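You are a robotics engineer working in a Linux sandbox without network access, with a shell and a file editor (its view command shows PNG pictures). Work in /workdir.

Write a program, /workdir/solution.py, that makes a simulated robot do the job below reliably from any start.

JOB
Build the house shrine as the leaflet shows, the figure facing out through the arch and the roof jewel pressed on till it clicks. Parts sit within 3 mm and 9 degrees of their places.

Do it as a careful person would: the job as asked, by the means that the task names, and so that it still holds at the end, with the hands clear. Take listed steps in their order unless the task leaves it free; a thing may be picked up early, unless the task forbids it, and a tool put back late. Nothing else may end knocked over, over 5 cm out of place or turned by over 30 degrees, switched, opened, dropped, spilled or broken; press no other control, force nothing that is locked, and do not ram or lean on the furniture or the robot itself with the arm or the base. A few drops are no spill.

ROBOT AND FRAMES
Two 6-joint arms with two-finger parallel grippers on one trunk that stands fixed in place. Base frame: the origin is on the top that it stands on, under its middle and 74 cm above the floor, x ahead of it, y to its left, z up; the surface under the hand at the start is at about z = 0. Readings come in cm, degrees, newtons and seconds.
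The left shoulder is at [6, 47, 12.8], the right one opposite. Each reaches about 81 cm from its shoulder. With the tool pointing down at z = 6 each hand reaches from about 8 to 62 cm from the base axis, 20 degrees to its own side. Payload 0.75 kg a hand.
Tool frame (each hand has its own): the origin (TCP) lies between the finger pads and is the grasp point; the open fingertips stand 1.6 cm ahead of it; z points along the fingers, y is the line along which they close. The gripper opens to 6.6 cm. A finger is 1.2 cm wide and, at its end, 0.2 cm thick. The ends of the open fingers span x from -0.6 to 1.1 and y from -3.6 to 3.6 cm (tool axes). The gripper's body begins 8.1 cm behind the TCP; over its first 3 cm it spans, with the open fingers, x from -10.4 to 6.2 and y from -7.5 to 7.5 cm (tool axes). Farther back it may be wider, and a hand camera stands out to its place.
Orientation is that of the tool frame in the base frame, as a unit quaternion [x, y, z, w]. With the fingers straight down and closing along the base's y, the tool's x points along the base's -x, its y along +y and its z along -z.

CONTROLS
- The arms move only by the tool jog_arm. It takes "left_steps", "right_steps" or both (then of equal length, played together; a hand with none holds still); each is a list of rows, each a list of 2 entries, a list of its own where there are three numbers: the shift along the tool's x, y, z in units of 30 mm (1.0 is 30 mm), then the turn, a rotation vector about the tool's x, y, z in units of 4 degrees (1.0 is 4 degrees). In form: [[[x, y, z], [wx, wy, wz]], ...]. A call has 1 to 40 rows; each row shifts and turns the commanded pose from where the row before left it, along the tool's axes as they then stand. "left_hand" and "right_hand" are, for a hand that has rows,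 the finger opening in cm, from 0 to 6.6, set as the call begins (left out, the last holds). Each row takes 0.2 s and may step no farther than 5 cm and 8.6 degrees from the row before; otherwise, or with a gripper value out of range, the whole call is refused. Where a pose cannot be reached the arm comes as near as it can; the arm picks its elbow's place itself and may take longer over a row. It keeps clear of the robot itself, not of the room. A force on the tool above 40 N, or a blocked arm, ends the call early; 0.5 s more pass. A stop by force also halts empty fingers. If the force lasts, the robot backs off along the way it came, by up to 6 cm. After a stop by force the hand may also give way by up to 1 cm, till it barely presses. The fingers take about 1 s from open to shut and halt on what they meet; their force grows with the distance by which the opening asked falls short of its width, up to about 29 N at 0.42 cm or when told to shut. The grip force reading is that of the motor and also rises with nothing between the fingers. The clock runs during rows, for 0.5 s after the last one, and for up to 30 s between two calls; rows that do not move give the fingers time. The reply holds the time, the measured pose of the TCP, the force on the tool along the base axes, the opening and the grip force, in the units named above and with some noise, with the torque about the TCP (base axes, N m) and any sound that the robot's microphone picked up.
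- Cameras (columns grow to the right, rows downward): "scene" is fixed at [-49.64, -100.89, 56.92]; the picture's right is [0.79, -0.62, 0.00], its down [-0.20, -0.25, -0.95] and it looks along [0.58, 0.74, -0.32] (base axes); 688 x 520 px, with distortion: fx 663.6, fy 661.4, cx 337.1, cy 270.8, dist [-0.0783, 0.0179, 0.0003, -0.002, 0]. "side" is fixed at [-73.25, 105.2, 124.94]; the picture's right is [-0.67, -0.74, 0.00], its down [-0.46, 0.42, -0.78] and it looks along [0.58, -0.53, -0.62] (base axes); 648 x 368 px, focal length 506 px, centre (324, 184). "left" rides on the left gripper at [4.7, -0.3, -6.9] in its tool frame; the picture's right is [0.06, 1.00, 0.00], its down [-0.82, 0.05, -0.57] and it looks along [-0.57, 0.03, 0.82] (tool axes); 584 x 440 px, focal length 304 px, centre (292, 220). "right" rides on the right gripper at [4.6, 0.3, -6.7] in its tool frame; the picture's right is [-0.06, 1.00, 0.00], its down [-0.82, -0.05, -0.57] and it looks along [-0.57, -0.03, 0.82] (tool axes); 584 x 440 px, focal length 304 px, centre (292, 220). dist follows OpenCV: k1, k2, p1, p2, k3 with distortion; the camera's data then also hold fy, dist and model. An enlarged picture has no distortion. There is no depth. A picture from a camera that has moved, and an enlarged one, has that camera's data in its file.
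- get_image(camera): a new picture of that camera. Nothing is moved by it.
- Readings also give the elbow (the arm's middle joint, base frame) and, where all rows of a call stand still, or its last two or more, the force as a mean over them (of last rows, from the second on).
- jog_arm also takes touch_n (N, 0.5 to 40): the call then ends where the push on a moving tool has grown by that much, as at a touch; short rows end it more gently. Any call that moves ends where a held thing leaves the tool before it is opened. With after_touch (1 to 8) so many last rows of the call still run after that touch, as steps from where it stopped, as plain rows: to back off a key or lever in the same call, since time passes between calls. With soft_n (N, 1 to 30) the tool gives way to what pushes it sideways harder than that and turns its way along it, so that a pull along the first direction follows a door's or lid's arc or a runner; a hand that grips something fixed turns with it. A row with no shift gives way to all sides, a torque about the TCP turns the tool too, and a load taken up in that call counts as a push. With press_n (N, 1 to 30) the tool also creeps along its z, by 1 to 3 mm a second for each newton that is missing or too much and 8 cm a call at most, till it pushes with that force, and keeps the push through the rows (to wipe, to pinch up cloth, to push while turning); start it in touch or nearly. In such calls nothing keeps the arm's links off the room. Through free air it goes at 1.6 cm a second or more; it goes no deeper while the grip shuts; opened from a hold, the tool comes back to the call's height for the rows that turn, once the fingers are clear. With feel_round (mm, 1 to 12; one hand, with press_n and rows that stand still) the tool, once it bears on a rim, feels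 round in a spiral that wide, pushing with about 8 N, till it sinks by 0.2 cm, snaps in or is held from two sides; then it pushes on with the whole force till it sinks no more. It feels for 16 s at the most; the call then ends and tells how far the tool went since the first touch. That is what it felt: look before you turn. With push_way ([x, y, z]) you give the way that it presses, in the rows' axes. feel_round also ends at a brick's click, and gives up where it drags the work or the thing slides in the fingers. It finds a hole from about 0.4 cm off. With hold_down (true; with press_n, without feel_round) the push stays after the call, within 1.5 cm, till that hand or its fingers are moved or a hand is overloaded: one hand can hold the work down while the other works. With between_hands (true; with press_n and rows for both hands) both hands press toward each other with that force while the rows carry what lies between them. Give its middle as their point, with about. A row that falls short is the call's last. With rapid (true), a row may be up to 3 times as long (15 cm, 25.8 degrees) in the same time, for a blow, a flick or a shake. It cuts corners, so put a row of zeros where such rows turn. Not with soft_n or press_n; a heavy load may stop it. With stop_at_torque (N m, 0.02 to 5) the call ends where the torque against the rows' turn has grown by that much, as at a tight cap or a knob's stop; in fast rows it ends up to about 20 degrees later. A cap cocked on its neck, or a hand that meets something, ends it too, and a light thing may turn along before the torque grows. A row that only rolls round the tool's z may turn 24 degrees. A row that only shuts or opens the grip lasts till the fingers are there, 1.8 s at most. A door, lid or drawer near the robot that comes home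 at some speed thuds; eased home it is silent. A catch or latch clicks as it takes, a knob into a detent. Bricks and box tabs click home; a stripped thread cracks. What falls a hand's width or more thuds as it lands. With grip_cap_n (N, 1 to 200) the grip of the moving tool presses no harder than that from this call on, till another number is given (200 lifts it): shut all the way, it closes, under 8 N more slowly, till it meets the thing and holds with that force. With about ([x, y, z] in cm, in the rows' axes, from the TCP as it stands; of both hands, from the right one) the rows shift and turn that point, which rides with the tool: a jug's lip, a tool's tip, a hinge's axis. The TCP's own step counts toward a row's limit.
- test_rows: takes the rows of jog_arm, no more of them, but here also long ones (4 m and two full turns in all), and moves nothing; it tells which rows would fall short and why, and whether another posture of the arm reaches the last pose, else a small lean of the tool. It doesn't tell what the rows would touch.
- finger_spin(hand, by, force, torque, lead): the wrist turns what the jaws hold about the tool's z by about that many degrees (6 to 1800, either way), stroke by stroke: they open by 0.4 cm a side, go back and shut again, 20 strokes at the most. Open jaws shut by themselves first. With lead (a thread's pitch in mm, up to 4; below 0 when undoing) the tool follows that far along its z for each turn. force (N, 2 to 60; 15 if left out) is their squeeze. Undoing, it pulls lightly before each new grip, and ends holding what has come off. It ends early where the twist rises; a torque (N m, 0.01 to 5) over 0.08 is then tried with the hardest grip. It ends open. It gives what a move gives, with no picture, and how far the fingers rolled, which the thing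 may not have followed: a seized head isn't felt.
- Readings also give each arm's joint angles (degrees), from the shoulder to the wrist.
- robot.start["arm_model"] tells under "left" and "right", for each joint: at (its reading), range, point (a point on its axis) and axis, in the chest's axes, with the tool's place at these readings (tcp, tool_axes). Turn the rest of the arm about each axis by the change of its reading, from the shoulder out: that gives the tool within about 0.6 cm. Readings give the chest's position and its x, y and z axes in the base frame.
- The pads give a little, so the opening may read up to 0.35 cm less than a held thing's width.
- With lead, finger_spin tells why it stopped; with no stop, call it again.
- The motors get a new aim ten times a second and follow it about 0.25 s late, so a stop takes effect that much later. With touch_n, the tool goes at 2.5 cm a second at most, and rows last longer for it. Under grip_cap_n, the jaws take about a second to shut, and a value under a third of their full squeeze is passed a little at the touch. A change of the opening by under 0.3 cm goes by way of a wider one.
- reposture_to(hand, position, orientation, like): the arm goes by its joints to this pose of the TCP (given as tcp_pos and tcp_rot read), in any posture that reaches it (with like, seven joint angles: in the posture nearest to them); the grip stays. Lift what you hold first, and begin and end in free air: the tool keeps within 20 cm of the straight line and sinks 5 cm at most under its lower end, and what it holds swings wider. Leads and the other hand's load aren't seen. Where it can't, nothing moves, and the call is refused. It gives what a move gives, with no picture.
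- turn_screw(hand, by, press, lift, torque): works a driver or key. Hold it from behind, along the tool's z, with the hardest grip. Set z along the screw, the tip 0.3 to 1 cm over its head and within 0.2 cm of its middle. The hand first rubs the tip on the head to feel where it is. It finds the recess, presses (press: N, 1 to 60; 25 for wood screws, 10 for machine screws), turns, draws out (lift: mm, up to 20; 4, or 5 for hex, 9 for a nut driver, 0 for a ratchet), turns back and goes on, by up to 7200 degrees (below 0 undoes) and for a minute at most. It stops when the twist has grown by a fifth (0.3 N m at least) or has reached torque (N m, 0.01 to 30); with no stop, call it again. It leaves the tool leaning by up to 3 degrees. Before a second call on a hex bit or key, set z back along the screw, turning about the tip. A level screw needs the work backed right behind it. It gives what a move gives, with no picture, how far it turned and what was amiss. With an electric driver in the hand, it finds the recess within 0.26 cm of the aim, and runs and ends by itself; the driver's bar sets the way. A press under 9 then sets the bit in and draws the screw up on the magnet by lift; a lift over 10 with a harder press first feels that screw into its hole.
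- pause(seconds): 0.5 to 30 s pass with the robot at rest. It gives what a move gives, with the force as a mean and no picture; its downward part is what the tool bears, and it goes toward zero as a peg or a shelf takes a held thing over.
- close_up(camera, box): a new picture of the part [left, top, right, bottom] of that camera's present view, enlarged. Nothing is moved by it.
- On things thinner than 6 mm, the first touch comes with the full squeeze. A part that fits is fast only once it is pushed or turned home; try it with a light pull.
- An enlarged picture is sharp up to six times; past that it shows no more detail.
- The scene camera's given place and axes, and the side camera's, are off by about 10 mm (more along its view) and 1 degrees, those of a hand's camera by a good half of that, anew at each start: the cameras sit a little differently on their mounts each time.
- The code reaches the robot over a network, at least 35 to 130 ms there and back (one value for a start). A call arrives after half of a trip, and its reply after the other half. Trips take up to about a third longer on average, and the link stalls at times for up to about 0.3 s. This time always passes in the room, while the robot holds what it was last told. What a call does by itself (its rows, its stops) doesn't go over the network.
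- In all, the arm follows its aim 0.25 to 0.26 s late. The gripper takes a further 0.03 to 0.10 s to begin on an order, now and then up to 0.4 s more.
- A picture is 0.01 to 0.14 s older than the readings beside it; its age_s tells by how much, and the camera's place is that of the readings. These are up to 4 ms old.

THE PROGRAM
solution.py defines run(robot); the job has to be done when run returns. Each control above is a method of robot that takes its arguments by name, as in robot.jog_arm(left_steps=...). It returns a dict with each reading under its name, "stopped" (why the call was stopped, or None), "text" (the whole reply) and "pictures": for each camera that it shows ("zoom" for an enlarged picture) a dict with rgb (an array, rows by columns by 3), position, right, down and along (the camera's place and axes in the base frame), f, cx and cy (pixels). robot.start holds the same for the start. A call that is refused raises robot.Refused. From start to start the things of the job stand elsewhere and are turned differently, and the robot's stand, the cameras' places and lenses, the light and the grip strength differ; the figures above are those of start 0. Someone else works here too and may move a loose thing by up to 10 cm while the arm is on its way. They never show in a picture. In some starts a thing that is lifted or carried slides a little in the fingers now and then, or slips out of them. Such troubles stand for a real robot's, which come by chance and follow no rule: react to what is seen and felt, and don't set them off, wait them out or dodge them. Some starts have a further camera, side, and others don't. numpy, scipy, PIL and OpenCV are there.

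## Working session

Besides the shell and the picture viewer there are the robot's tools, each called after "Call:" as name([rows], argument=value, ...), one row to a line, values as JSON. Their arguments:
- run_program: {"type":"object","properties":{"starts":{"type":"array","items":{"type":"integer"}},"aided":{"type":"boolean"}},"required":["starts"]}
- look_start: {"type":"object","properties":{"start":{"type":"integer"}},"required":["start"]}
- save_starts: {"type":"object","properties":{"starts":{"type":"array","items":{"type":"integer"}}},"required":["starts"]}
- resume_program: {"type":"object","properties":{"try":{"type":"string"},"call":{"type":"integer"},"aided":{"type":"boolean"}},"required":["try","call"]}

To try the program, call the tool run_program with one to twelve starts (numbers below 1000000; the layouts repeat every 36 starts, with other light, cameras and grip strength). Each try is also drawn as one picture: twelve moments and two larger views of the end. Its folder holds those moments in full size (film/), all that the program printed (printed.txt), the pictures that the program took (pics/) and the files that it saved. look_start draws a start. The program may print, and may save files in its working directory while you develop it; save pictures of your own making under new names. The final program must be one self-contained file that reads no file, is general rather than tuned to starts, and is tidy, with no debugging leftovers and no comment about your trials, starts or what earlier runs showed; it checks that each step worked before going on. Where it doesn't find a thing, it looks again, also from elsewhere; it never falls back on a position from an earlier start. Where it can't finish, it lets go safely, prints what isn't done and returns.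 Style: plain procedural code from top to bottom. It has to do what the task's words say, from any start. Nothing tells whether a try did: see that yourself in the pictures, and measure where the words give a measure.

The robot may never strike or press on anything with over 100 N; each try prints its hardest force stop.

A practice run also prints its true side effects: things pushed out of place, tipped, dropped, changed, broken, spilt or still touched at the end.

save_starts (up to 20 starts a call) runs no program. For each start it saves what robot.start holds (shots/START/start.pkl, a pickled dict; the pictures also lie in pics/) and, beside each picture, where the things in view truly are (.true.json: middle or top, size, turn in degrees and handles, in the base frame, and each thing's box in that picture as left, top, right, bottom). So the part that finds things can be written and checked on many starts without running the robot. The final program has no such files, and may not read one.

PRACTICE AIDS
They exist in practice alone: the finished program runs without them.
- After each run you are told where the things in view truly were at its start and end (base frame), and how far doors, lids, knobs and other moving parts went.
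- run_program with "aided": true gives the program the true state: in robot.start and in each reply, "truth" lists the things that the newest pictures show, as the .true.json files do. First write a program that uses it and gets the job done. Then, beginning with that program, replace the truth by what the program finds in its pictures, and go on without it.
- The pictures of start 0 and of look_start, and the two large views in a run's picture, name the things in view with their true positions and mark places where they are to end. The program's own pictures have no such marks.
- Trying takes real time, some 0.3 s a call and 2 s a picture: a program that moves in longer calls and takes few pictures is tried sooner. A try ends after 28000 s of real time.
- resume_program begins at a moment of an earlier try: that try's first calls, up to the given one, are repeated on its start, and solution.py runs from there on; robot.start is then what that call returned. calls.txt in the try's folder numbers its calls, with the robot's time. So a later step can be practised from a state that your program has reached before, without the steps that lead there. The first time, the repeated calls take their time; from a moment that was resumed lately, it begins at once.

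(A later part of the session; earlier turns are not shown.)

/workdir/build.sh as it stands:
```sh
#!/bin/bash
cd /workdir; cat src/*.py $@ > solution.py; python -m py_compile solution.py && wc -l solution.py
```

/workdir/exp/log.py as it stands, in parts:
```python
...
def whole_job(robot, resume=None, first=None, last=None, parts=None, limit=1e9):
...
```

```bash
cd /workdir && cat src/i_grip.py src/j_handle.py
```

```text
# ---------------------------------------------------------------- choosing grips and places

RECESS = 0.7
# Where each part belongs on the base, in the leaflet's order.
SEATS = {
    'halo': flat(0, 5.7, DECK - 1), 'lotus': flat(0, PEG, DECK), 'figure': flat(0, PEG, DECK + 1.7),
    **{'post %d' % (n + 1): flat(4.5 * i, 3 + 4.5 * j, DECK - 1) for n, (i, j) in enumerate(CORNERS)},
    'plain': flat(0, 7.5, DECK), 'lattice 1': flat(-4.5, 3, DECK, 90), 'lattice 2': flat(4.5, 3, DECK, 90), 'arch': flat(0, -1.5, DECK),
    'bowl': flat(0, -6.9, DECK - RECESS), 'candlestick 1': flat(-5, -6.9, DECK - RECESS), 'candlestick 2': flat(5, -6.9, DECK - RECESS),
    'lid': flat(0, -6.9, DECK - RECESS + 2.18), 'ceiling': flat(0, 3, DECK + 12), 'roof': flat(0, 3, DECK + 13), 'jewel': flat(0, 3, DECK + 18.12)}
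ROUND, QUARTERS, HALVES = range(0, 360, 15), range(0, 360, 90), (0, 180)
TILTS = np.array([0, 12, 24, 36, -18])
Grip = namedtuple('Grip', 'tip width opening yaws turns depth')
# Height of the fingertips on the part, its width there, the opening beforehand, the directions of the grip,
# the turns of the part that make no difference, and how deep the part goes into its seat.
GRIPS = dict(
    base=Grip(2.45, 0.94, 2.8, QUARTERS, [0], 0.0), halo=Grip(8.2, 0.5, 2.2, [0], HALVES, 1.0),
    lotus=Grip(0.5, 4.35, 6.2, range(0, 90, 15), QUARTERS, 0.9), figure=Grip(3.7, 2.9, 5.2, ROUND, [0], 0.9),
    post=Grip(11.0, 1.8, 3.6, [0], QUARTERS, 1.0), plain=Grip(10.0, 0.5, 1.9, [0], HALVES, 12.0),
    lattice=Grip(8.6, 0.5, 2.2, [0], HALVES, 12.0), arch=Grip(10.4, 0.5, 2.2, [0], HALVES, 12.0),
    bowl=Grip(1.5, 4.0, 6.0, [0], ROUND, RECESS), candlestick=Grip(4.7, 0.98, 3.0, [0], ROUND, RECESS),
    lid=Grip(1.75, 1.24, 3.2, [0], ROUND, 0.62), ceiling=Grip(1.15, 3.0, 5.0, [0], QUARTERS, 1.0),
    roof=Grip(3.9, 3.36, 5.4, [0], QUARTERS, 1.4), jewel=Grip(0.7, 2.25, 4.2, [0], ROUND, 0.9))
PINCH = np.array([0.27, 0.0, 1.6])
LIFT = 4.5
SHIFT_COST = 2.5


def holds(kind):
    """The tool's poses in the frame of a part: one row for each grip, one column for each equivalent turn."""
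    grip, rows = GRIPS[kind], []
    for yaw, tilt in product(grip.yaws, TILTS):
        R = aim(yaw, tilt)
        T = pose((0, PEG * (kind == 'base'), grip.tip + 0.5 * abs(R[2, 0]) + 0.4 * abs(R[2, 2])) - R @ (PINCH - (0, 0, 0.4)), R)
        rows.append([flat(0, 0, 0, turn) @ T for turn in grip.turns])
    return np.array(rows)


HOLDS = {kind: holds(kind) for kind in GRIPS}


def strain(h, tools, rise):
    """How awkward tool poses and the way up from them are for an arm; infinite where it cannot take them."""
    low, high = inverse(h, tools), inverse(h, raised(tools, rise))
    cost = ((np.maximum(62 - high[..., 2], 0) / 24) ** 2 + (np.maximum(35 - low[..., 4], 0) / 15) ** 2 + (low[..., 3] / 90) ** 2
            + (np.maximum(np.abs(low[..., 5]) - 150, 0) / 20) ** 2 + np.maximum(np.abs(low - high).max(-1) / rise - 4, 0) / 3)
    return np.where((np.minimum(slack(low), slack(high)) > 1) & (np.abs(low[..., 3]) < 110), cost, np.inf)


def crowding(tools, rise, gap, space, least=0.15):
    """How little room the hand has at tool poses and on the way up from them; infinite where it has none."""
    balls, room = hand_balls(gap), np.inf
    for height in np.linspace(0, rise, 2 + int(rise / 3)):
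        points = np.moveaxis(raised(tools, height)[..., :3, :] @ np.c_[balls[:, :3], np.ones(len(balls))].T, -1, -2)
        free = box_distance(points.reshape(-1, 3), space).reshape(points.shape[:-1])
        free = np.minimum(free, np.where(balls[:, 3] > 1, points[..., 2] - 0.5, 9)) - balls[:, 3]
        room = np.minimum(room, np.min(free - 0.6 * (balls[:, 3] > 1), axis=-1))
    return np.where(room > least, 0.5 / np.clip(room, 0.15, 2.0), np.inf)


def seat_rise(name):
    return GRIPS[kind_of(name)].depth + 3.0


def room_costs(name, T, rise, things):
    """The cost of each grip and turn for the tilt that it needs and for the room that it has among the things."""
    kind = kind_of(name)
    near = {n: P for n, P in things.items() if n != name and (n == 'leaflet' or norm(P[:2, 3] - T[:2, 3]) < 32)}
    tilts = np.tile(TILTS, len(GRIPS[kind].yaws))[:, None]
    return crowding(T @ HOLDS[kind], rise, GRIPS[kind].opening, obstacles('left', things=near, partner=False)) + (tilts / 70) ** 2


def costs(name, T, rise, things):
    """The cost of having a part in hand at a pose, for each arm, grip and turn."""
    return np.array([strain(h, T @ HOLDS[kind_of(name)], rise) for h in SIDE]) + room_costs(name, T, rise, things)


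def fits_arm(h, name, tool, rise, things, least=0.15):
    """Whether the whole arm has room at a tool pose and above it."""
    hand, space = hand_balls(GRIPS[kind_of(name)].opening), obstacles(h, [name], things, partner=False)
    return all(clearance(h, inverse(h, raised(tool, z)), hand, space)[0] > least for z in (0, rise))


def choose_grip(name, target, rise, things):
    """The cost, the arm and the hold that best suit both picking a part up and putting it at the target."""
    hold, hands = HOLDS[kind_of(name)], list(SIDE)
    pick, place = costs(name, things[name], LIFT, things), costs(name, target, rise, things)
    for _ in range(60):
        total = pick + place.min(2, keepdims=True)
        arm, grip, first = np.unravel_index(total.argmin(), total.shape)
        last = place[arm, grip].argmin()
        if np.isinf(total.min()):
            break
        if not fits_arm(hands[arm], name, target @ hold[grip, last], rise, things):
            place[arm, grip, last] = np.inf
        elif not fits_arm(hands[arm], name, things[name] @ hold[grip, first], LIFT, things):
            pick[arm, grip, first] = np.inf
        else:
            return total.min(), hands[arm], hold[grip, first]
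    return np.inf, None, None


def foreseen(site, name):
    """The things as they will stand when it is a part's turn."""
    earlier = list(SEATS)[:list(SEATS).index(name)]
    return {**THINGS, 'base': site, **{part: site @ SEATS[part] for part in earlier}}


def covered(poses, name):
    """Points spread over the ground that a thing covers at each of some poses."""
    a, b = BLOCKS[kind_of(name)][0][:2]
    points = np.array(list(product(np.linspace(-a, a, 2 + int(a)), np.linspace(-b, b, 2 + int(b)), [0.5], [1])))
    return (poses[..., :3, :] @ points.T).swapaxes(-1, -2)


def gaps(points, names):
    """How far each of an array of points stays from the named things."""
    space = obstacles('left', things={n: THINGS[n] for n in names}, partner=False)
    return box_distance(points.reshape(-1, 3), space).reshape(points.shape[:-1])


def way(A, B):
    """Poses on the straight way from one to another."""
    step = between(A, B)
    return np.array([nudge(A, step * share) for share in np.linspace(0, 1, 2 + int(norm(step[:3]) / 2 + norm(step[3:]) * 6))])


def resting_place(name, site):
    """A free place on the table, off the base's way to its site, where a part can be put down and taken to its seat from."""
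    kind, here, seat, later = kind_of(name), THINGS[name], site @ SEATS[name], foreseen(site, name)
    spots = GROUND[::6, ::6][free_ground([name])[::6, ::6]]
    swept = covered(way(THINGS['base'], site), 'base').reshape(-1, 3)
    room = np.minimum(gaps(spots, set(THINGS) - {name}), cdist(spots, swept).min(1) - 1) - BLOCKS[kind][0][0]
    keep = (room > 2.5) & (spots[:, 0] > 12) & (np.abs(spots[:, 1]) < 40)
    turns = range(0, 360 // len(GRIPS[kind].turns), 45)
    places = np.array([flat(x, y, 0, yaw) for x, y, _ in spots[keep] for yaw in turns])
    there = np.array([strain(h, places[:, None, None] @ HOLDS[kind], LIFT) for h in SIDE]).min(3)
    total = 8 / np.minimum(np.repeat(room[keep], len(turns)), 8) + np.linalg.norm(places[:, :2, 3] - here[:2, 3], axis=1) / 50
    for T, rise, things in ((here, LIFT, THINGS), (seat, seat_rise(name), later)):
        total = total + (there + costs(name, T, rise, things).min(2)[:, None]).min((0, 2))
    for T in places[np.argsort(total)[:12]]:
        if choose_grip(name, T, LIFT, THINGS)[1] and choose_grip(name, seat, seat_rise(name), {**later, name: T})[1]:
            return T
    raise Trouble('no place to put the %s down' % name)


def site_cost(site, blockers):
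    """The cost of building at a site, and all small parts that have to be put elsewhere first."""
    total, blockers = 0.0, list(blockers)
    for name, seat in SEATS.items():
        things = {n: T for n, T in foreseen(site, name).items() if n == name or n not in blockers or T is not THINGS[n]}
        cost = np.inf if name in blockers else choose_grip(name, site @ seat, seat_rise(name), things)[0]
        if name in SMALL and cost > 3.5:
            aside = choose_grip(name, site @ seat, seat_rise(name), {**things, name: raised(site @ seat, 0.5)})[0]
            if name in blockers or aside + SHIFT_COST < cost:
                cost, blockers = aside + SHIFT_COST, blockers + [name] * (name not in blockers)
        total += min(cost, 40)
    return total, blockers


def building_site():
    """The place for the base from which the arms best reach all seats, and the small parts that are in the way there."""
    here, fixed = THINGS['base'], set(THINGS) - set(SMALL) - {'base'}
    sites = np.array([here] + [flat(x, y, 0, yaw_of(here) + turn) for x, y, turn in product(range(16, 42, 2), range(-13, 11, 2), range(-24, 25, 12))])
    points = covered(sites, 'base')
    room = np.minimum(gaps(points, fixed), np.linalg.norm(points, axis=2) - 7).min(1)
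    sites, room = (a[(room > 1.2) | (np.arange(len(room)) == 0)] for a in (sites, room))
    effort = 6 / np.clip(room, 1, 6) + [norm(between(here, T) * (1, 1, 1, 12, 12, 12)) / 12 + 1.5 * (n > 0) for n, T in enumerate(sites)]
    total = effort.copy()
    for name, seat in SEATS.items():
        things = foreseen(np.eye(4), name)
        built = {n: T for n, T in things.items() if T is not THINGS[n]}
        pick = costs(name, THINGS[name], LIFT, {n: T for n, T in things.items() if n not in built}).min(2)
        if name in SMALL:
            pick = np.minimum(pick, min(pick.min(), 9) + SHIFT_COST)
        place = np.array([strain(h, (sites @ seat)[:, None, None] @ HOLDS[kind_of(name)], seat_rise(name)) for h in SIDE])
        place = place + room_costs(name, seat, seat_rise(name), built)
        total += np.minimum((place.min(3) + pick[:, None]).min((0, 2)), 40)
    options, checked = [], []
    for n in np.argsort(total)[:200]:
        swept = covered(way(here, sites[n]), 'base')
        if n == 0 or gaps(swept, fixed).min() > min(1.0, room[0] - 0.3):
            blockers = [name for name in SMALL if n and gaps(swept, [name]).min() < 1.2]
            options.append((total[n] + SHIFT_COST * len(blockers), n, blockers))
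    for _, n, blockers in sorted(options):
        if len(checked) > 5 and min(checked)[0] < 45 or len(checked) > 20:
            break
        if all(norm(between(sites[n], sites[m]) * (1, 1, 1, 12, 12, 12)) > 3 for _, m, _ in checked):
            if n == 0 or choose_grip('base', sites[n], LIFT, {k: T for k, T in THINGS.items() if k not in blockers})[1]:
                cost, blockers = site_cost(sites[n], blockers)
                checked.append((cost + effort[n], n, blockers))
    _, n, blockers = min(checked, default=(0, 0, []))
    return sites[n], blockers


# ---------------------------------------------------------------- fine moves, picking up and putting down

SWING = np.array([0.8, 0.0, 1.2, 0.8, 1.0, 0.8])  # degrees that take up each joint's slack
DRAG = np.array([0.18, 0.0, 0.4, 0.17, 0.25, 0.15])
STIFFNESS = np.radians([43, 265, 227, 10, 37, 10])  # N m to a degree
STROKE = 1.2


def pinned(h, goal, point, shoulder):
    """Joint angles with the given shoulder angle that put a point of the tool where the goal pose has it."""
    q, weights = inverse(h, goal), np.array([50, 50, 50, 0.7, 0.7, 2.0])
    q[1] = shoulder
    for _ in range(4):
        tool, axes, points = chain(h, q)
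        miss = np.r_[apply(goal, point) - apply(tool, point), np.degrees(between(tool, goal)[3:])]
        J = np.vstack([np.radians(np.cross(axes, apply(tool, point) - points).T), axes.T]) * (1, 0, 1, 1, 1, 1)
        q = q + np.linalg.lstsq(J * weights[:, None], miss * weights, rcond=None)[0]
    return q


def poise(h, goal, point, height):
    """Bring the shoulder, the joint with most friction, to its angle at the goal while the tool stays at a height over that.
    It keeps still during the fine moves that follow, which steer the given point of the tool."""
    arm, wanted = ARM[h], inverse(h, goal)[1]
    for _ in range(5):
        off = wanted - arm['q'][1]
        if abs(off) < 0.4:
            break
        command = led(h, [pinned(h, raised(goal, height), point, wanted)])[0]
        command[1] = wanted + np.sign(off) * max(np.sign(off) * (arm['command'] - arm['q'])[1], 0.6)
        play(h, np.linspace(arm['command'], command, 3)[1:], 1)
    low, high = (pinned(h, raised(goal, z), point, arm['q'][1]) for z in (0, STROKE))
    back = np.where(high >= low, 1, -1)
    arm['stance'] = dict(point=point, shoulder=arm['q'][1], preload=back * np.maximum(SWING - np.abs(high - low), 0), bias=-back * DRAG, strokes=0)


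def height_over(h, goal):
    point = ARM[h]['stance']['point']
    return apply(ARM[h]['tool'], point)[2] - apply(goal, point)[2]


def sink(h, goal, heights, gain=0.0, preloads=0.0, swing=0.0):
    """Move finely through heights over the goal, the shoulder turning by swing. With a gain, the bias of the commands learns
    from where the move ends. Tells the height reached."""
    arm, stance, turns = ARM[h], ARM[h]['stance'], np.linspace(0, swing, len(heights) + 1)[1:]
    rows = np.array([pinned(h, raised(goal, z), stance['point'], arm['q'][1] + turn) for z, turn in zip(heights, turns)])
    rows += stance['bias'] + np.outer(preloads, stance['preload'])
    rows[:, 1] = stance['shoulder'] + turns
    play(h, rows)
    stance['shoulder'] += swing
    stance['bias'] += gain * (arm['command'] - arm['q'] - stance['bias'])
    return height_over(h, goal)


def stroke(h, goal, height, further=()):
    """Come down to a height over the goal with each joint's slack taken up the same way; learn from it, or go on through further heights."""
    stance, heights = ARM[h]['stance'], np.r_[height + STROKE * np.array([1, 0.6, 0.24, 0]), further]
    stance['strokes'] += 1
    return sink(h, goal, heights, 0 if further else max(1 / stance['strokes'], 0.3), [1, 0.6] + [0] * (len(heights) - 2))


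def bear_down(h, goal, end, step=0.4):
    """Lower the tool to a height over the goal, never aiming far below where it is. Tells the height at which it has stopped."""
    height, stalls = height_over(h, goal), 0
    while height > end + 0.1 and stalls < 2:
        before, height = height, sink(h, goal, np.linspace(height, max(height - step, end - 0.1) - 0.15 * stalls, 4)[1:])
        stalls = stalls + 1 if before - height < 0.1 else 0
    return height


def glide(h, goal, end):
    """Lower the tool a long way, with the shoulder too, to about a height over the goal. Tells the height at which it has stopped."""
    height, stalls = height_over(h, goal), 0
    while height > end + 0.4 and stalls < 2:
        heights = np.linspace(height, max(height - 1.3, end), 5)[1:]
        swing = inverse(h, raised(goal, heights[-1]))[1] - ARM[h]['q'][1]
        before, height = height, sink(h, goal, heights, 0.5 * (stalls == 0), swing=swing / (1 + stalls))
        stalls = stalls + 1 if before - height < 0.15 else 0
    return height


def press(h, force):
    """Push straight down with about so many newtons."""
    arm, stance = ARM[h], ARM[h]['stance']
    tool, axes, points = chain(h, arm['q'])
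    torques = -force * np.cross(axes, apply(tool, stance['point']) - points)[:, 2] / 100
    lead = np.where(SWING > 0, stance['bias'], BAND)
    play(h, np.linspace(arm['command'], arm['q'] + lead + torques / STIFFNESS, 4)[1:])


def lift_hand(h, height, pace=0.4):
    """Go straight up, as far as the arm reaches."""
    path = straight(h, ARM[h]['tool'], raised(ARM[h]['tool'], height))
    path = [q for q in path if q[2] > LOWEST[2] - 6]
    if path:
        follow(h, [path], 1, pace)


def owner_of(name):
    return next((owner for owner, parts in STORED.items() if name in parts), name)


def beside(T, but=()):
    """The models and poses of the known things round a place."""
    return known([name for name, P in THINGS.items() if name in but or norm(P[:2, 3] - T[:2, 3]) > 24])


def sight(h, name):
    """Look at a thing from the hand that hovers over it, and note its exact place. Tells whether it is there."""
    owner = owner_of(name)
    family, T = [owner] + list(STORED.get(owner, {})), THINGS[owner]
    view = look(h, bounds(owner, T, 1.5))
    found = locate([view], whole(owner), T, spread((0.4, 0.4, 0.08), (0.3, 0.3, 1.0 if owner in STORED else 2.5)), beside(T, family))
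    there = found['share'] > 0.35 and found['suits'] > 0.2 and found['share'] + found['suits'] > 0.85
    if there:
        put(owner, found['T'])
    return there


def find_again(name):
    """Search for a thing that is not where it was."""
    owner = owner_of(name)
    place = THINGS[owner][:3, 3]
    forget(owner)
    seek([owner], [], place)


def grasp(name, target, rise):
    """Close a hand on a thing, with a grip that also suits its target. Gives the hand."""
    grip = GRIPS[kind_of(name)]
    for attempt in range(4):
        _, h, hold = choose_grip(name, target, rise, THINGS)
        if h is None:
            raise Trouble('no grip on the %s is within reach' % name)
        park(other(h))
        set_gap(h, grip.opening, 3)
        go(h, inverse(h, raised(THINGS[name] @ hold, LIFT)), 3)
        if sight(h, name):
            goal = THINGS[name] @ hold
            poise(h, goal, PINCH, 2.8)
            sink(h, goal, (2.6, 2.1, 1.7), 1.0)
            sink(h, goal, (1.3, 0.9, 0.6), 0.6)
            if bear_down(h, goal, 0.0, 0.6) < 0.35:
                off = apply(inv(ARM[h]['tool']) @ goal, PINCH) - PINCH
                set_gap(h, 0, 5)
                if abs(ARM[h]['gap'] - grip.width + 0.1) < 0.25 + 0.08 * grip.width:
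                    ARM[h].update(held=(name, pose(off * (1, 0, 1)) @ inv(hold)), pinch=ARM[h]['gap'], skew=np.eye(4))
                    STORED.get(owner_of(name), {}).pop(name, None)
                    del THINGS[name]
                    return h
                set_gap(h, grip.opening, 5)
            lift_hand(h, LIFT)
        find_again(name)
    raise Trouble('the %s could not be grasped' % name)


def held_pose(h):
    return ARM[h]['skew'] @ ARM[h]['tool'] @ ARM[h]['held'][1]


def carry(h, target, rise, shift):
    """Take the held part to its target plus a shift, at the handiest of its equivalent turns. Gives the target at that turn."""
    name, inside = ARM[h]['held']
    grip, ARM[h]['skew'] = GRIPS[kind_of(name)], np.eye(4)
    targets = np.array([target @ flat(0, 0, 0, turn) for turn in grip.turns])
    tools = targets @ inv(inside)
    cost = strain(h, tools, rise) + crowding(tools, rise, grip.opening, obstacles(h, partner=False), -0.15)
    for n in np.argsort(cost)[:np.isfinite(cost).sum()]:
        if fits_arm(h, name, tools[n], rise, THINGS, -0.15):
            go(h, inverse(h, moved(tools[n], shift)))
            return targets[n]
    raise Trouble('the place of the %s is out of reach' % name)


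def release(h):
    """Take the strain off the held part, let go of it and draw the hand up."""
    arm = ARM[h]
    name, THINGS[arm['held'][0]] = arm['held'][0], held_pose(h)
    play(h, [arm['q'] + np.clip(arm['command'] - arm['q'], -BAND, BAND)], 1)
    arm['held'] = None
    set_gap(h, GRIPS[kind_of(name)].opening, 5)
    lift_hand(h, LIFT)


def put_down(h, place):
    """Stand the held part on the table."""
    name, inside = ARM[h]['held']
    place = carry(h, place, LIFT, (0, 0, 2.5))
    goal = place @ inv(inside)
    poise(h, goal, inside[:3, 3], 2.3)
    sink(h, goal, (2.0, 1.5, 1.0), 1.0)
    bear_down(h, goal, -0.3)
    release(h)
    THINGS[name] = flat(*THINGS[name][:2, 3], 0, yaw_of(place))
    if not sight(h, name):
        find_again(name)


def shift_aside(name, site):
    place = resting_place(name, site)
    h = grasp(name, place, LIFT)
    lift_hand(h, LIFT)
    put_down(h, place)


def look_after_base():
    """Note where the base stands now, with all that is on it."""
    found = examine('base', THINGS['base'])[1]
    if found is None:
        find_again('base')
    put('base', level(THINGS['base'] if found is None else found))


def slide_base(site):
    """Draw the base over the table by its peg."""
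    h = grasp('base', site, LIFT)
    inside = ARM[h]['held'][1]
    start = held_pose(h)
    follow(h, [inverse(h, way(start, flat(*site[:2, 3], start[2, 3], yaw_of(site)))[1:] @ inv(inside))], 2, 0.25)
    release(h)
    put('base', flat(*THINGS['base'][:2, 3], 0, yaw_of(site)))
    look_after_base()


def prepare_site():
    """Bring the base to where both arms can build on it."""
    for attempt in range(3):
        site, blockers = building_site()
        for name in blockers:
            shift_aside(name, site)
        if norm(between(THINGS['base'], site)) < 0.01:
            break
        slide_base(site)
        if norm(between(THINGS['base'], site) * (1, 1, 1, 0, 0, 12)) < 1.5:
            break
    put('base', level(THINGS['base']))
```

```bash
cd /workdir && cat src/k_build.py src/l_main.py exp/log.py
```

```text
# ---------------------------------------------------------------- seating the parts

POSTS = ['post 1', 'post 2', 'post 3', 'post 4']
LOST = {}
STORED_FLAT = list(STORED['rack'])
PANELS = {'plain': POSTS[:2], 'lattice 1': POSTS[::2], 'lattice 2': POSTS[1::2], 'arch': POSTS[2:]}
# The parts that each part stands on or in; the others stand on the base itself.
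SUPPORTS = dict(PANELS, figure=['lotus'], lid=['bowl'], ceiling=POSTS, roof=['ceiling'], jewel=['roof'])
# How far a part may lie off its known place in the hand, in cm along and degrees about the tool's axes.
CARRIED, MEASURED, PUSHED = ((0.2, 0.1, 0.2), (0.7, 2.0, 0.7)), ((0.1, 0.04, 0.1), (0.4, 0.8, 0.4)), ((0.06, 0.03, 0.08), (0.3, 2.0, 0.3))


def nearest_turn(name, T, like):
    """The equivalent of a part's pose that is turned most like another."""
    turns = GRIPS[kind_of(name)].turns
    off = yaw_of(like) - yaw_of(T)
    return T @ flat(0, 0, 0, off if turns == ROUND else off - wrap(off, 360 / len(turns)))


def seat_of(name):
    """Where a part has to go, given how its supports stand."""
    seat, supports = SEATS[name], SUPPORTS.get(name, [])
    if not supports:
        return THINGS['base'] @ seat
    meant, found = [], []
    for support in supports:
        point = seat[:3, 3] + (0, 0, GRIPS[kind_of(name)].depth)
        if len(supports) > 1:
            point[:2] = SEATS[support][:2, 3] + 0.16 * (name in PANELS) * (seat - SEATS[support])[:2, 3]
        meant.append(point)
        found.append(apply(STORED['base'][support] @ inv(SEATS[support]), point))
    meant, found = np.array(meant), np.array(found)
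    a, b = ((p - p.mean(0)) @ (1, 1j, 0) for p in (meant, found))
    turn = np.degrees(np.angle(np.vdot(a, b))) if len(supports) > 1 else yaw_of(STORED['base'][supports[0]]) * (0.5 if name == 'figure' else 1)
    return THINGS['base'] @ moved(seat, np.mean(found - meant, axis=0)) @ flat(0, 0, 0, turn)


def key_points(name, T):
    """The points of a part at a pose, and of its seat, that a camera should see."""
    kind = kind_of(name)
    a, b, _, _, _ = BLOCKS[kind][0]
    ring = np.array([(i * a, j * b, 0) for i, j in CORNERS]) * (0.7 if BLOCKS[kind][0][4] else 1.05)
    top = min(BLOCKS[kind][-1][3], GRIPS[kind].tip)
    mouth = raised(THINGS['base'] @ SEATS[name], GRIPS[kind].depth + 0.1)
    return np.r_[apply(T, ring + (0, 0, 0.5)), apply(T, ring + (0, 0, top)), apply(mouth, ring)]


def skewed_look(h, points, give):
    """A picture, placed by what is known of the arm's error at the shrine; give is the share of that error that may be left."""
    view = dict(look(h, points), skew=ARM[h]['skew'], give=give)
    move_view(view, view['skew'])
    return view


def observe(h, name, T, stay, move, give=1.0):
    """Pictures of a part at the shrine: by the other hand from where it is and from a new place, and last by the hand at the part."""
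    arm, g, points = ARM[h], other(h), key_points(name, T)
    centre, size = points.mean(0), norm(np.ptp(points, axis=0))
    frame = np.r_[points + (2.5, 2.5, 1.5), points - (2.5, 2.5, 2.5), points + (2.5, -2.5, 0), points - (2.5, -2.5, 0)]
    views = [skewed_look(g, frame, give)] if stay else []
    if move:
        if ARM[g]['gap'] < WIDE - 0.5:
            set_gap(g, WIDE, 2)
        hand, depth = hand_balls(GRIPS[kind_of(name)].opening, arm['held']), T[2, 3] - (THINGS['base'] @ SEATS[name])[2, 3]
        spare = np.concatenate([np.concatenate(arm_balls(h, inverse(h, raised(arm['tool'], z)), hand)) for z in (-depth, -depth / 2, 3)])
        ways = [camera(g)['T'][:3, 3] - centre] + [arm['tool'][:3, 0]] * (name in STORED_FLAT) if stay else [arm['tool'][:3, 1]]
        face(g, points, far=(14 + 0.5 * size, 22 + 0.7 * size), rise=(10, 35) if name in ('ceiling', 'roof') else (22, 48), skip=[name],
             unlike=[centre + direction * (1, 1, 0) for direction in ways], spare=spare)
        ARM[g]['skew'] = np.eye(4)
        views.append(skewed_look(g, frame, max(give, 1.0)))
    for view in views:
        then = forward(h, view['partner'])
        view.update(drift=then @ inv(arm['tool']), hand=view['hand'] + [(fingers(arm['gap']), arm['skew'] @ then)])
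    return views + [dict(skewed_look(h, frame, give), drift=np.eye(4))]


def anchor(view, name, guess, pivot, others):
    """Move a view so that it shows the shrine where that is noted. Gives the camera as a body that may give about the pivot."""
    base, shift, turn = THINGS['base'], 0.3 * view['give'], 0.5 * view['give']
    found = locate([view], whole('base', [name]), base, spread(shift, turn, lever=pivot - base[:3, 3]), others + [(SHAPES[kind_of(name)], guess)])
    view['anchored'] = found['share'] > 0.5
    M = base @ inv(found['T']) if view['anchored'] else np.eye(4)
    move_view(view, M)
    return dict(body(None, pose(pivot), spread(shift, turn)), T=M @ pose(pivot))


def gauge(name, views, guess, doubt, held, least, yaws=(0,)):
    """Measure a part at the shrine together with its supports and the errors of the arms. Gives its pose, or None where less than
    the least share of its edges is found."""
    base, model, supports = THINGS['base'], SHAPES[kind_of(name)], SUPPORTS.get(name, [])
    others, pivot = beside(base, ['base', name] + list(STORED['base'])), key_points(name, guess)[-4:].mean(0)
    cameras = [anchor(view, name, guess, pivot, others) for view in views]
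    keep = [n for n, view in enumerate(views) if view['anchored'] or held and view is views[-1]]
    if len(keep) < 1 + held:
        return None
    views, cameras = [views[n] for n in keep], [cameras[n] for n in keep]
    ride = cameras[-1]['T'] @ pose(-pivot) if held else np.eye(4)
    wider = doubt + spread(0.12 * views[-1]['give'], 0.2)
    part = recognise(views, model, ride @ guess, wider, yaws, others + [(whole('base', [name]), base)])
    part.update(guess=guess if len(yaws) == 1 else inv(ride) @ part['T'], doubt=doubt, held=held)
    bodies = [part, body(whole('base', [name] + supports), base, spread(0.005, 0.02))]
    bodies += [body(SHAPES[kind_of(s)], flat(*THINGS[s][:3, 3], yaw_of(THINGS[s])), spread(0.05, (0.8, 0.8, 2.0))) for s in supports]
    fit(views, bodies, others, cameras, (9, 6, 4, 3, 2.5) if name in PANELS else (6, 4, 3, 2.5))
    if part['share'] < least:
        return None
    for support, b in zip(supports, bodies[2:]):
        STORED['base'][support] = nearest_turn(support, inv(base) @ b['T'], SEATS[support])
    for view, b in zip(views, cameras):
        ARM[view['arm']]['skew'] = b['T'] @ pose(-pivot) @ view['skew']
    put('base', base)
    return part['T']


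def measure_held(h, stay, move, doubt, give, least=0.45, yaws=(0,)):
    """Find how the held part lies in the hand, and how the hand stands to the shrine. Tells whether the part was seen."""
    arm, name = ARM[h], ARM[h]['held'][0]
    views = observe(h, name, held_pose(h), stay, move, give)
    tool, T = arm['skew'] @ arm['tool'], held_pose(h)
    T = gauge(name, views, T, spread(*doubt, tool[:3, :3], apply(tool, PINCH) - T[:3, 3]), True, least, yaws)
    if T is not None:
        arm['held'] = (name, inv(arm['skew'] @ arm['tool']) @ T)
    return T is not None


def goal_of(h, seat):
    """The tool's pose, as it is read, when the held part sits in the seat."""
    name, inside = ARM[h]['held']
    return inv(ARM[h]['skew']) @ nearest_turn(name, seat, held_pose(h)) @ inv(inside)


def misfit(name, T):
    """How far a part's pose is off its seat: sideways, upward (cm) and turned (degrees)."""
    seat = seat_of(name)
    off = between(seat, nearest_turn(name, T, seat))
    return norm(off[:2]), off[2], np.degrees(norm(off[3:]))


def line_up(h, roving):
    """Measure the held part over its seat and learn the stroke that will take it in; a roving partner looks from two new places.
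    Gives the seat."""
    name = ARM[h]['held'][0]
    depth, yaws = GRIPS[kind_of(name)].depth, dict(lotus=(-30, -15, 0, 15, 30), figure=(-20, 0, 20)).get(name, [0])
    if not any(measure_held(h, n > 0 or not roving, n > 0 or roving, [np.multiply(d, 1 + n) for d in CARRIED], 1 + n / 2, yaws=yaws) for n in range(3)):
        raise Trouble('the %s is not seen at the shrine' % name)
    goal = goal_of(h, seat_of(name))
    poise(h, raised(goal, depth - 0.3), ARM[h]['held'][1][:3, 3], 2.4)
    for _ in range(3):
        stroke(h, goal, depth + 1.0)
    if not measure_held(h, True, roving, MEASURED, 0.4, yaws=[yaw / 2 for yaw in yaws]):
        measure_held(h, True, True, CARRIED, 1.0, yaws=yaws)
    stroke(h, goal_of(h, seat_of(name)), depth + 0.7)
    return seat_of(name)


def feed_panel(h, seat):
    """Feed a panel down its grooves. Tells whether both have taken it: one that has missed turns in the fingers or pushes a post aside."""
    name, inside = ARM[h]['held']
    for _ in range(7):
        measure_held(h, True, False, PUSHED, 0.3, 0.35)
        goal, tops = goal_of(h, seat), [apply(THINGS[post], (0, 0, 13)) for post in PANELS[name]]
        height, twist = height_over(h, goal), np.degrees(between(inside, ARM[h]['held'][1])[4])
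        if abs(twist) > 1.6 or (norm(tops[0] - tops[1]) - 9) * height / 12 > 0.22:
            return False
        if height < 9.6:
            glide(h, goal, 0.7)
            return True
        end = height - (0.35 if height > 11.7 else 0.7)
        if (bear_down(h, goal, end, 0.35) > end + 0.22) if height > 11.2 else (glide(h, goal, 8.7) > 9.5):
            return False
    return False


def click_home(h):
    """Press the held part on, harder and harder, till it clicks."""
    for force in (6, 11, 16, 21, 26, 30):
        if LINK['clicks']:
            break
        press(h, force)
    return LINK['clicks'] > 0


def insert(h, seat):
    """Lower the lined-up part into its seat. Tells whether it can be let go there."""
    name = ARM[h]['held'][0]
    depth, LINK['clicks'] = GRIPS[kind_of(name)].depth, 0
    stroke(h, goal_of(h, seat), depth + 0.35, [depth + z for z in (0.35, 0.15, 0.0, -0.15, -0.35)])
    if name in PANELS and not feed_panel(h, seat):
        return False
    bear_down(h, goal_of(h, seat), -0.2)
    measure_held(h, True, False, PUSHED, 0.4, 0.35)
    side, up, _ = misfit(name, held_pose(h))
    if name in PANELS:
        return True
    if side > 0.35 or up > depth - 0.27:
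        return False
    if name == 'jewel':
        return click_home(h)
    if up > 0.2:
        press(h, 6)
    return misfit(name, held_pose(h))[1] < 0.35


def set_in(h):
    """Take the held part to the shrine, and try till it is in its seat."""
    name = ARM[h]['held'][0]
    kind, seat = kind_of(name), seat_of(name)
    away = unit((seat - THINGS['base'] @ SEATS['halo'])[:3, 3] * (1, 1, 0)) * (kind in ('lotus', 'figure', 'post'))
    carry(h, seat, seat_rise(name), away + (0, 0, GRIPS[kind].depth + 2.2))
    for attempt in range(10):
        seat = line_up(h, attempt % 2 == 0)
        if insert(h, seat):
            return
        lift_hand(h, GRIPS[kind].depth + 2.0 - height_over(h, goal_of(h, seat)))
    raise Trouble('the %s does not go into its seat' % name)


def confirm(h, name):
    """Look at a part that has been let go, and note how it stands on the shrine. Tells whether it is in its seat."""
    guess = nearest_turn(name, seat_of(name), THINGS[name])
    for n in range(3):
        T = gauge(name, observe(h, name, guess, True, n > 0), guess, spread(0.12 * (1 + n), 1.5 * (1 + n)), False, 0.5 - 0.1 * n)
        if T is not None and (n == 2 or np.all(np.less(misfit(name, T), (0.3, 0.3, 8)))):
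            base = THINGS['base']
            STORED['base'][name] = nearest_turn(name, inv(base) @ T, SEATS[name])
            put('base', level(nudge(base, sum(between(base, inv(ARM[g]['skew']) @ base) for g in SIDE) / 4)))
            return np.all(np.less(misfit(name, THINGS[name]), (0.35, 0.35, 9)))
    LOST[name] = THINGS.pop(name)[:3, 3]
    return False


def fetch(name):
    """Take a part up from wherever it is. Gives the hand."""
    if name in LOST:
        seek([name], [], LOST[name])
        del LOST[name]
    seat, rise, on_shrine = seat_of(name), seat_rise(name), name in STORED['base']
    if name in SMALL and not on_shrine and choose_grip(name, seat, rise, THINGS)[0] > 7:
        shift_aside(name, THINGS['base'])
    h = grasp(name, seat, rise)
    lift_hand(h, rise if on_shrine else LIFT)
    return h


def draw_up(h):
    """Lift the held part clear of what it may stand in; note it as lost if it has left the fingers."""
    arm, name = ARM[h], ARM[h]['held'][0]
    over = between(seat_of(name), held_pose(h))
    if arm['gap'] < 0.9 * arm['pinch'] - 0.15:
        LOST[name], arm['held'] = arm['tool'][:3, 3] * (1, 1, 0), None
    lift_hand(h, max(seat_rise(name) - over[2], 1.0) if norm(over[:2]) < 3 else LIFT)


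def holder():
    return next((h for h in SIDE if ARM[h]['held']), None)


def seat_part(name):
    """Put a part in its place on the shrine."""
    for attempt in range(4):
        try:
            if attempt:
                if holder():
                    draw_up(holder())
                look_after_base()
            h = holder() or fetch(name)
            set_in(h)
            release(h)
            if confirm(h, name):
                return
        except Trouble as trouble:
            print(trouble)
    raise Trouble('the %s is not in its seat' % name)


def run(robot):
    connect(robot)
    views = learn_arms()
    seek(LARGE, views)
    seek(SMALL, views)
    prepare_site()
    for name in SEATS:
        seat_part(name)
    for h in SIDE:
        park(h)


# ---- development logging (not part of the final program)
import os, pickle, time, traceback, zlib
np.set_printoptions(precision=2, suppress=True, linewidth=200)
DEV = dict(calls=0, n=0, out=None)
DEG = np.array([1, 1, 1, 57.296, 57.296, 57.296])
_print = print


def print(*a):
    if DEV['out'] is None:
        DEV['out'] = open('trace.txt', 'a')
    _print('%6.1f #%d' % (LINK['reply']['time_s'], DEV['calls']), *a, file=DEV['out'], flush=True)
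    if 'MOCK' in globals():
        _print('%6.1f' % LINK['reply']['time_s'], *a, flush=True)


class Counted:
    def __init__(s, robot):
        s.r, s.start, s.Refused = robot, robot.start, robot.Refused

    def __getattr__(s, k):
        def f(**a):
            r = getattr(s.r, k)(**a)
            DEV['calls'] += 1
            extra = [l for l in r['text'].split('\n') if not l.startswith(('left_', 'right_', 'chest', 'time_s'))]
            if k == 'jog_arm' and (r['stopped'] or any('sound' in l or 'hear' in l or 'click' in l or 'thud' in l for l in extra)):
                print('   !!', r['stopped'], extra)
            return r
        return f


def slim(v):
    return {k: (cv2.imencode('.jpg', x, [1, 93, cv2.IMWRITE_JPEG_SAMPLING_FACTOR, cv2.IMWRITE_JPEG_SAMPLING_FACTOR_444])[1] if k == 'img' else x)
            for k, x in v.items() if k not in ('layers', 'hand')}


def state():
    return dict(ARM=ARM, SHOULDER=SHOULDER, THINGS=THINGS, STORED=STORED, ROOM=ROOM, SEEN=SEEN, LOST=LOST, calls=DEV['calls'])


def checkpoint(tag):
    pickle.dump(state(), open('state_%s.pkl' % tag.replace(' ', ''), 'wb'))
    if 'MOCK' in globals():
        pickle.dump(MOCK.__dict__, open('mock_%s.pkl' % tag.replace(' ', ''), 'wb'))
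    print('CHECKPOINT', tag, 'cpu %.0f' % time.process_time())


def load_state(path):
    S = pickle.load(open(path, 'rb'))
    for h in SIDE:
        ARM[h].update(S['ARM'][h])
        SHOULDER[h][:] = S['SHOULDER'][h]
    for k in ('THINGS', 'STORED', 'ROOM', 'SEEN', 'LOST'):
        globals()[k].clear()
        globals()[k].update(S[k])
    DEV['calls'] = S['calls']


def record(kind, **data):
    DEV['n'] += 1
    os.makedirs('rec', exist_ok=True)
    pickle.dump(dict(data, kind=kind), open('rec/%03d_%s_%s.pkl' % (DEV['n'], kind, data.get('name', '').replace(' ', '')), 'wb'))
    return DEV['n']


def wrapped(name):
    def put_in(f):
        inner = globals()[name]
        globals()[name] = lambda *a, **k: f(inner, *a, **k)
    return put_in


def miss_of(h, goal):
    point, tool = ARM[h]['stance']['point'], ARM[h]['tool']
    R = THINGS['base'][:3, :3] if 'base' in THINGS else np.eye(3)
    return np.r_[(apply(tool, point) - apply(goal, point)) @ R, np.degrees(between(goal, tool)[3:]) @ R]


@wrapped('gauge')
def _(inner, name, views, guess, doubt, held, least, yaws=(0,)):
    before, vs, seen = pickle.dumps(state()), [dict(slim(v), hands=[T for _, T in v['hand']]) for v in views], {}
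    old = globals()['fit']

    def spy(views, bodies, *a):
        C = old(views, bodies, *a)
        seen.update(part=bodies[0], C=C, views=views, bodies=bodies)
        return C
    globals()['fit'] = spy
    T = inner(name, views, guess, doubt, held, least, yaws)
    globals()['fit'] = old
    n = record('gauge', name=name, views=vs, guess=guess, doubt=doubt, yaws=yaws, held=held, least=least, state=before, T=T)
    part, marks = seen['part'], ''.join('+' if v.get('anchored') else '-' for v in views)
    if len(seen['bodies']) > 1:
        B, seat = inv(THINGS['base']), seat_of(name)
        off = between(B @ seat, B @ nearest_turn(name, part['T'], seat)) * DEG
        tops = [apply(B @ THINGS[s], (0, 0, 13))[:2] - SEATS[s][:2, 3] for s in PANELS.get(name, [])]
        print('  gauge', n, name, marks, 'OK' if T is not None else 'LOW', '%.2f' % part['share'], np.round(part['counts'][:, 0] / np.maximum(part['counts'][:, 1], 1), 2),
              'moved', between(B @ guess, B @ part['T']) * DEG, 'off', off, 'sd', np.sqrt(np.diag(seen['C'])[:3]) * 10, *tops)
    else:
        print('  gauge', n, name, 'FAILED', marks)
    return T


@wrapped('examine')
def _(inner, name, T):
    before = pickle.dumps(state())
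    views, found = inner(name, T)
    record('examine', name=name, views=[slim(v) for v in views], guess=T, T=found, state=before)
    return views, found


@wrapped('sight')
def _(inner, h, name):
    owner = owner_of(name)
    T, before, seen = THINGS[owner], pickle.dumps(state()), {}
    old = globals()['locate']

    def spy(views, *a):
        seen.update(view=slim(views[0]), found=old(views, *a))
        return seen['found']
    globals()['locate'] = spy
    there = inner(h, name)
    globals()['locate'] = old
    n = record('sight', name=name, h=h, views=[seen['view']], state=before, T=seen['found']['T'])
    print('  sight', n, name, h, there, 'share %.2f suits %.2f' % (seen['found']['share'], seen['found']['suits']), between(T, seen['found']['T']) * DEG)
    return there


@wrapped('poise')
def _(inner, h, goal, point, height):
    calls = DEV['calls']
    inner(h, goal, point, height)
    print('  poise', DEV['calls'] - calls, miss_of(h, goal), 'q', np.round(ARM[h]['q']))


@wrapped('sink')
def _(inner, h, goal, heights, *a, **k):
    height = inner(h, goal, heights, *a, **k)
    m = miss_of(h, goal)
    print('    sink %.2f: %.2f' % (heights[-1], height), m[[0, 1, 3, 4, 5]], 'fz', LINK['reply'][h + '_ft_force'][2])
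    return height


@wrapped('press')
def _(inner, h, force):
    before = apply(ARM[h]['tool'], ARM[h]['stance']['point'])
    inner(h, force)
    print('    press', force, apply(ARM[h]['tool'], ARM[h]['stance']['point']) - before, LINK['reply'][h + '_ft_force'], LINK['clicks'])


for _name in ('insert', 'feed_panel', 'confirm'):
    @wrapped(_name)
    def _(inner, *a, _name=_name):
        result = inner(*a)
        print('  >>', _name, result)
        DEV['score'] += dict(insert='.x', feed_panel=('', 'f'), confirm=('', 'C'))[_name][not result]
        return result


@wrapped('grasp')
def _(inner, name, target, rise):
    h = inner(name, target, rise)
    print('  grasped', name, h, 'gap', ARM[h]['gap'], LINK['reply'][h + '_gripper_force'], 'tilt %.0f' % (180 - lean_of(ARM[h]['tool'])))
    return h


@wrapped('building_site')
def _(inner):
    site, blockers = inner()
    print('site', THINGS['base'][:2, 3], round(yaw_of(THINGS['base'])), '->', site[:2, 3], round(yaw_of(site)), blockers)
    return site, blockers


def whole_job(robot, resume=None, first=None, last=None, parts=None, limit=1e9):
    robot = Counted(robot)
    connect(robot)
    DEV['score'] = ''
    try:
        if resume:
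            load_state(resume)
            take_in(robot.start)
        else:
            views = learn_arms()
            seek(LARGE, views)
            seek(SMALL, views)
            del views
            checkpoint('survey')
        if not first:
            prepare_site()
            checkpoint('site')
        for name in list(SEATS)[list(SEATS).index(first) if first else 0:]:
            if parts and kind_of(name) not in parts:
                continue
            if LINK['reply']['time_s'] > limit:
                break
            print('=====', name)
            DEV['score'] += ' ' + name[:2]
            seat_part(name)
            checkpoint(name)
            if name == last:
                break
        for h in SIDE:
            park(h)
    except Exception:
        print(traceback.format_exc())
        _print(traceback.format_exc()[-200:])
    _print('built', len(STORED['base']), DEV['score'], LINK['reply']['time_s'], 'cpu %.0f' % time.process_time())


def run(robot):
    tag = os.environ.get('FROM')
    if tag:
        MOCK.__dict__.update(pickle.load(open('mock_%s.pkl' % tag.replace(' ', ''), 'rb')))
        MOCK.cpu = 0
        MOCK.start.update(MOCK.reply())
        order = ['survey', 'site'] + list(SEATS)
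        whole_job(robot, 'state_%s.pkl' % tag.replace(' ', ''), None if tag == 'survey' else order[order.index(tag) + 1], os.environ.get('TO'))
    else:
        whole_job(robot)
```

```bash
cd /workdir && cat > exp/sub.py <<'EOF'


def run(robot):
    start = int(os.getcwd().split('start')[-1].split('/')[0])
    A, B, C = ['post', 'plain', 'lattice', 'arch'], ['post', 'ceiling', 'roof', 'jewel'], ['halo', 'lotus', 'figure', 'bowl', 'candlestick', 'lid']
    whole_job(robot, parts={5: A, 16: A, 7: B, 13: B, 2: C, 23: C}[start], limit=1500)
EOF
./build.sh exp/log.py exp/sub.py; ls runs | tail -8
```

```text
2192 solution.py
021_start2
021_start3
022_start0
022_start1
023_start0
023_start1
023_start2
023_start3
```

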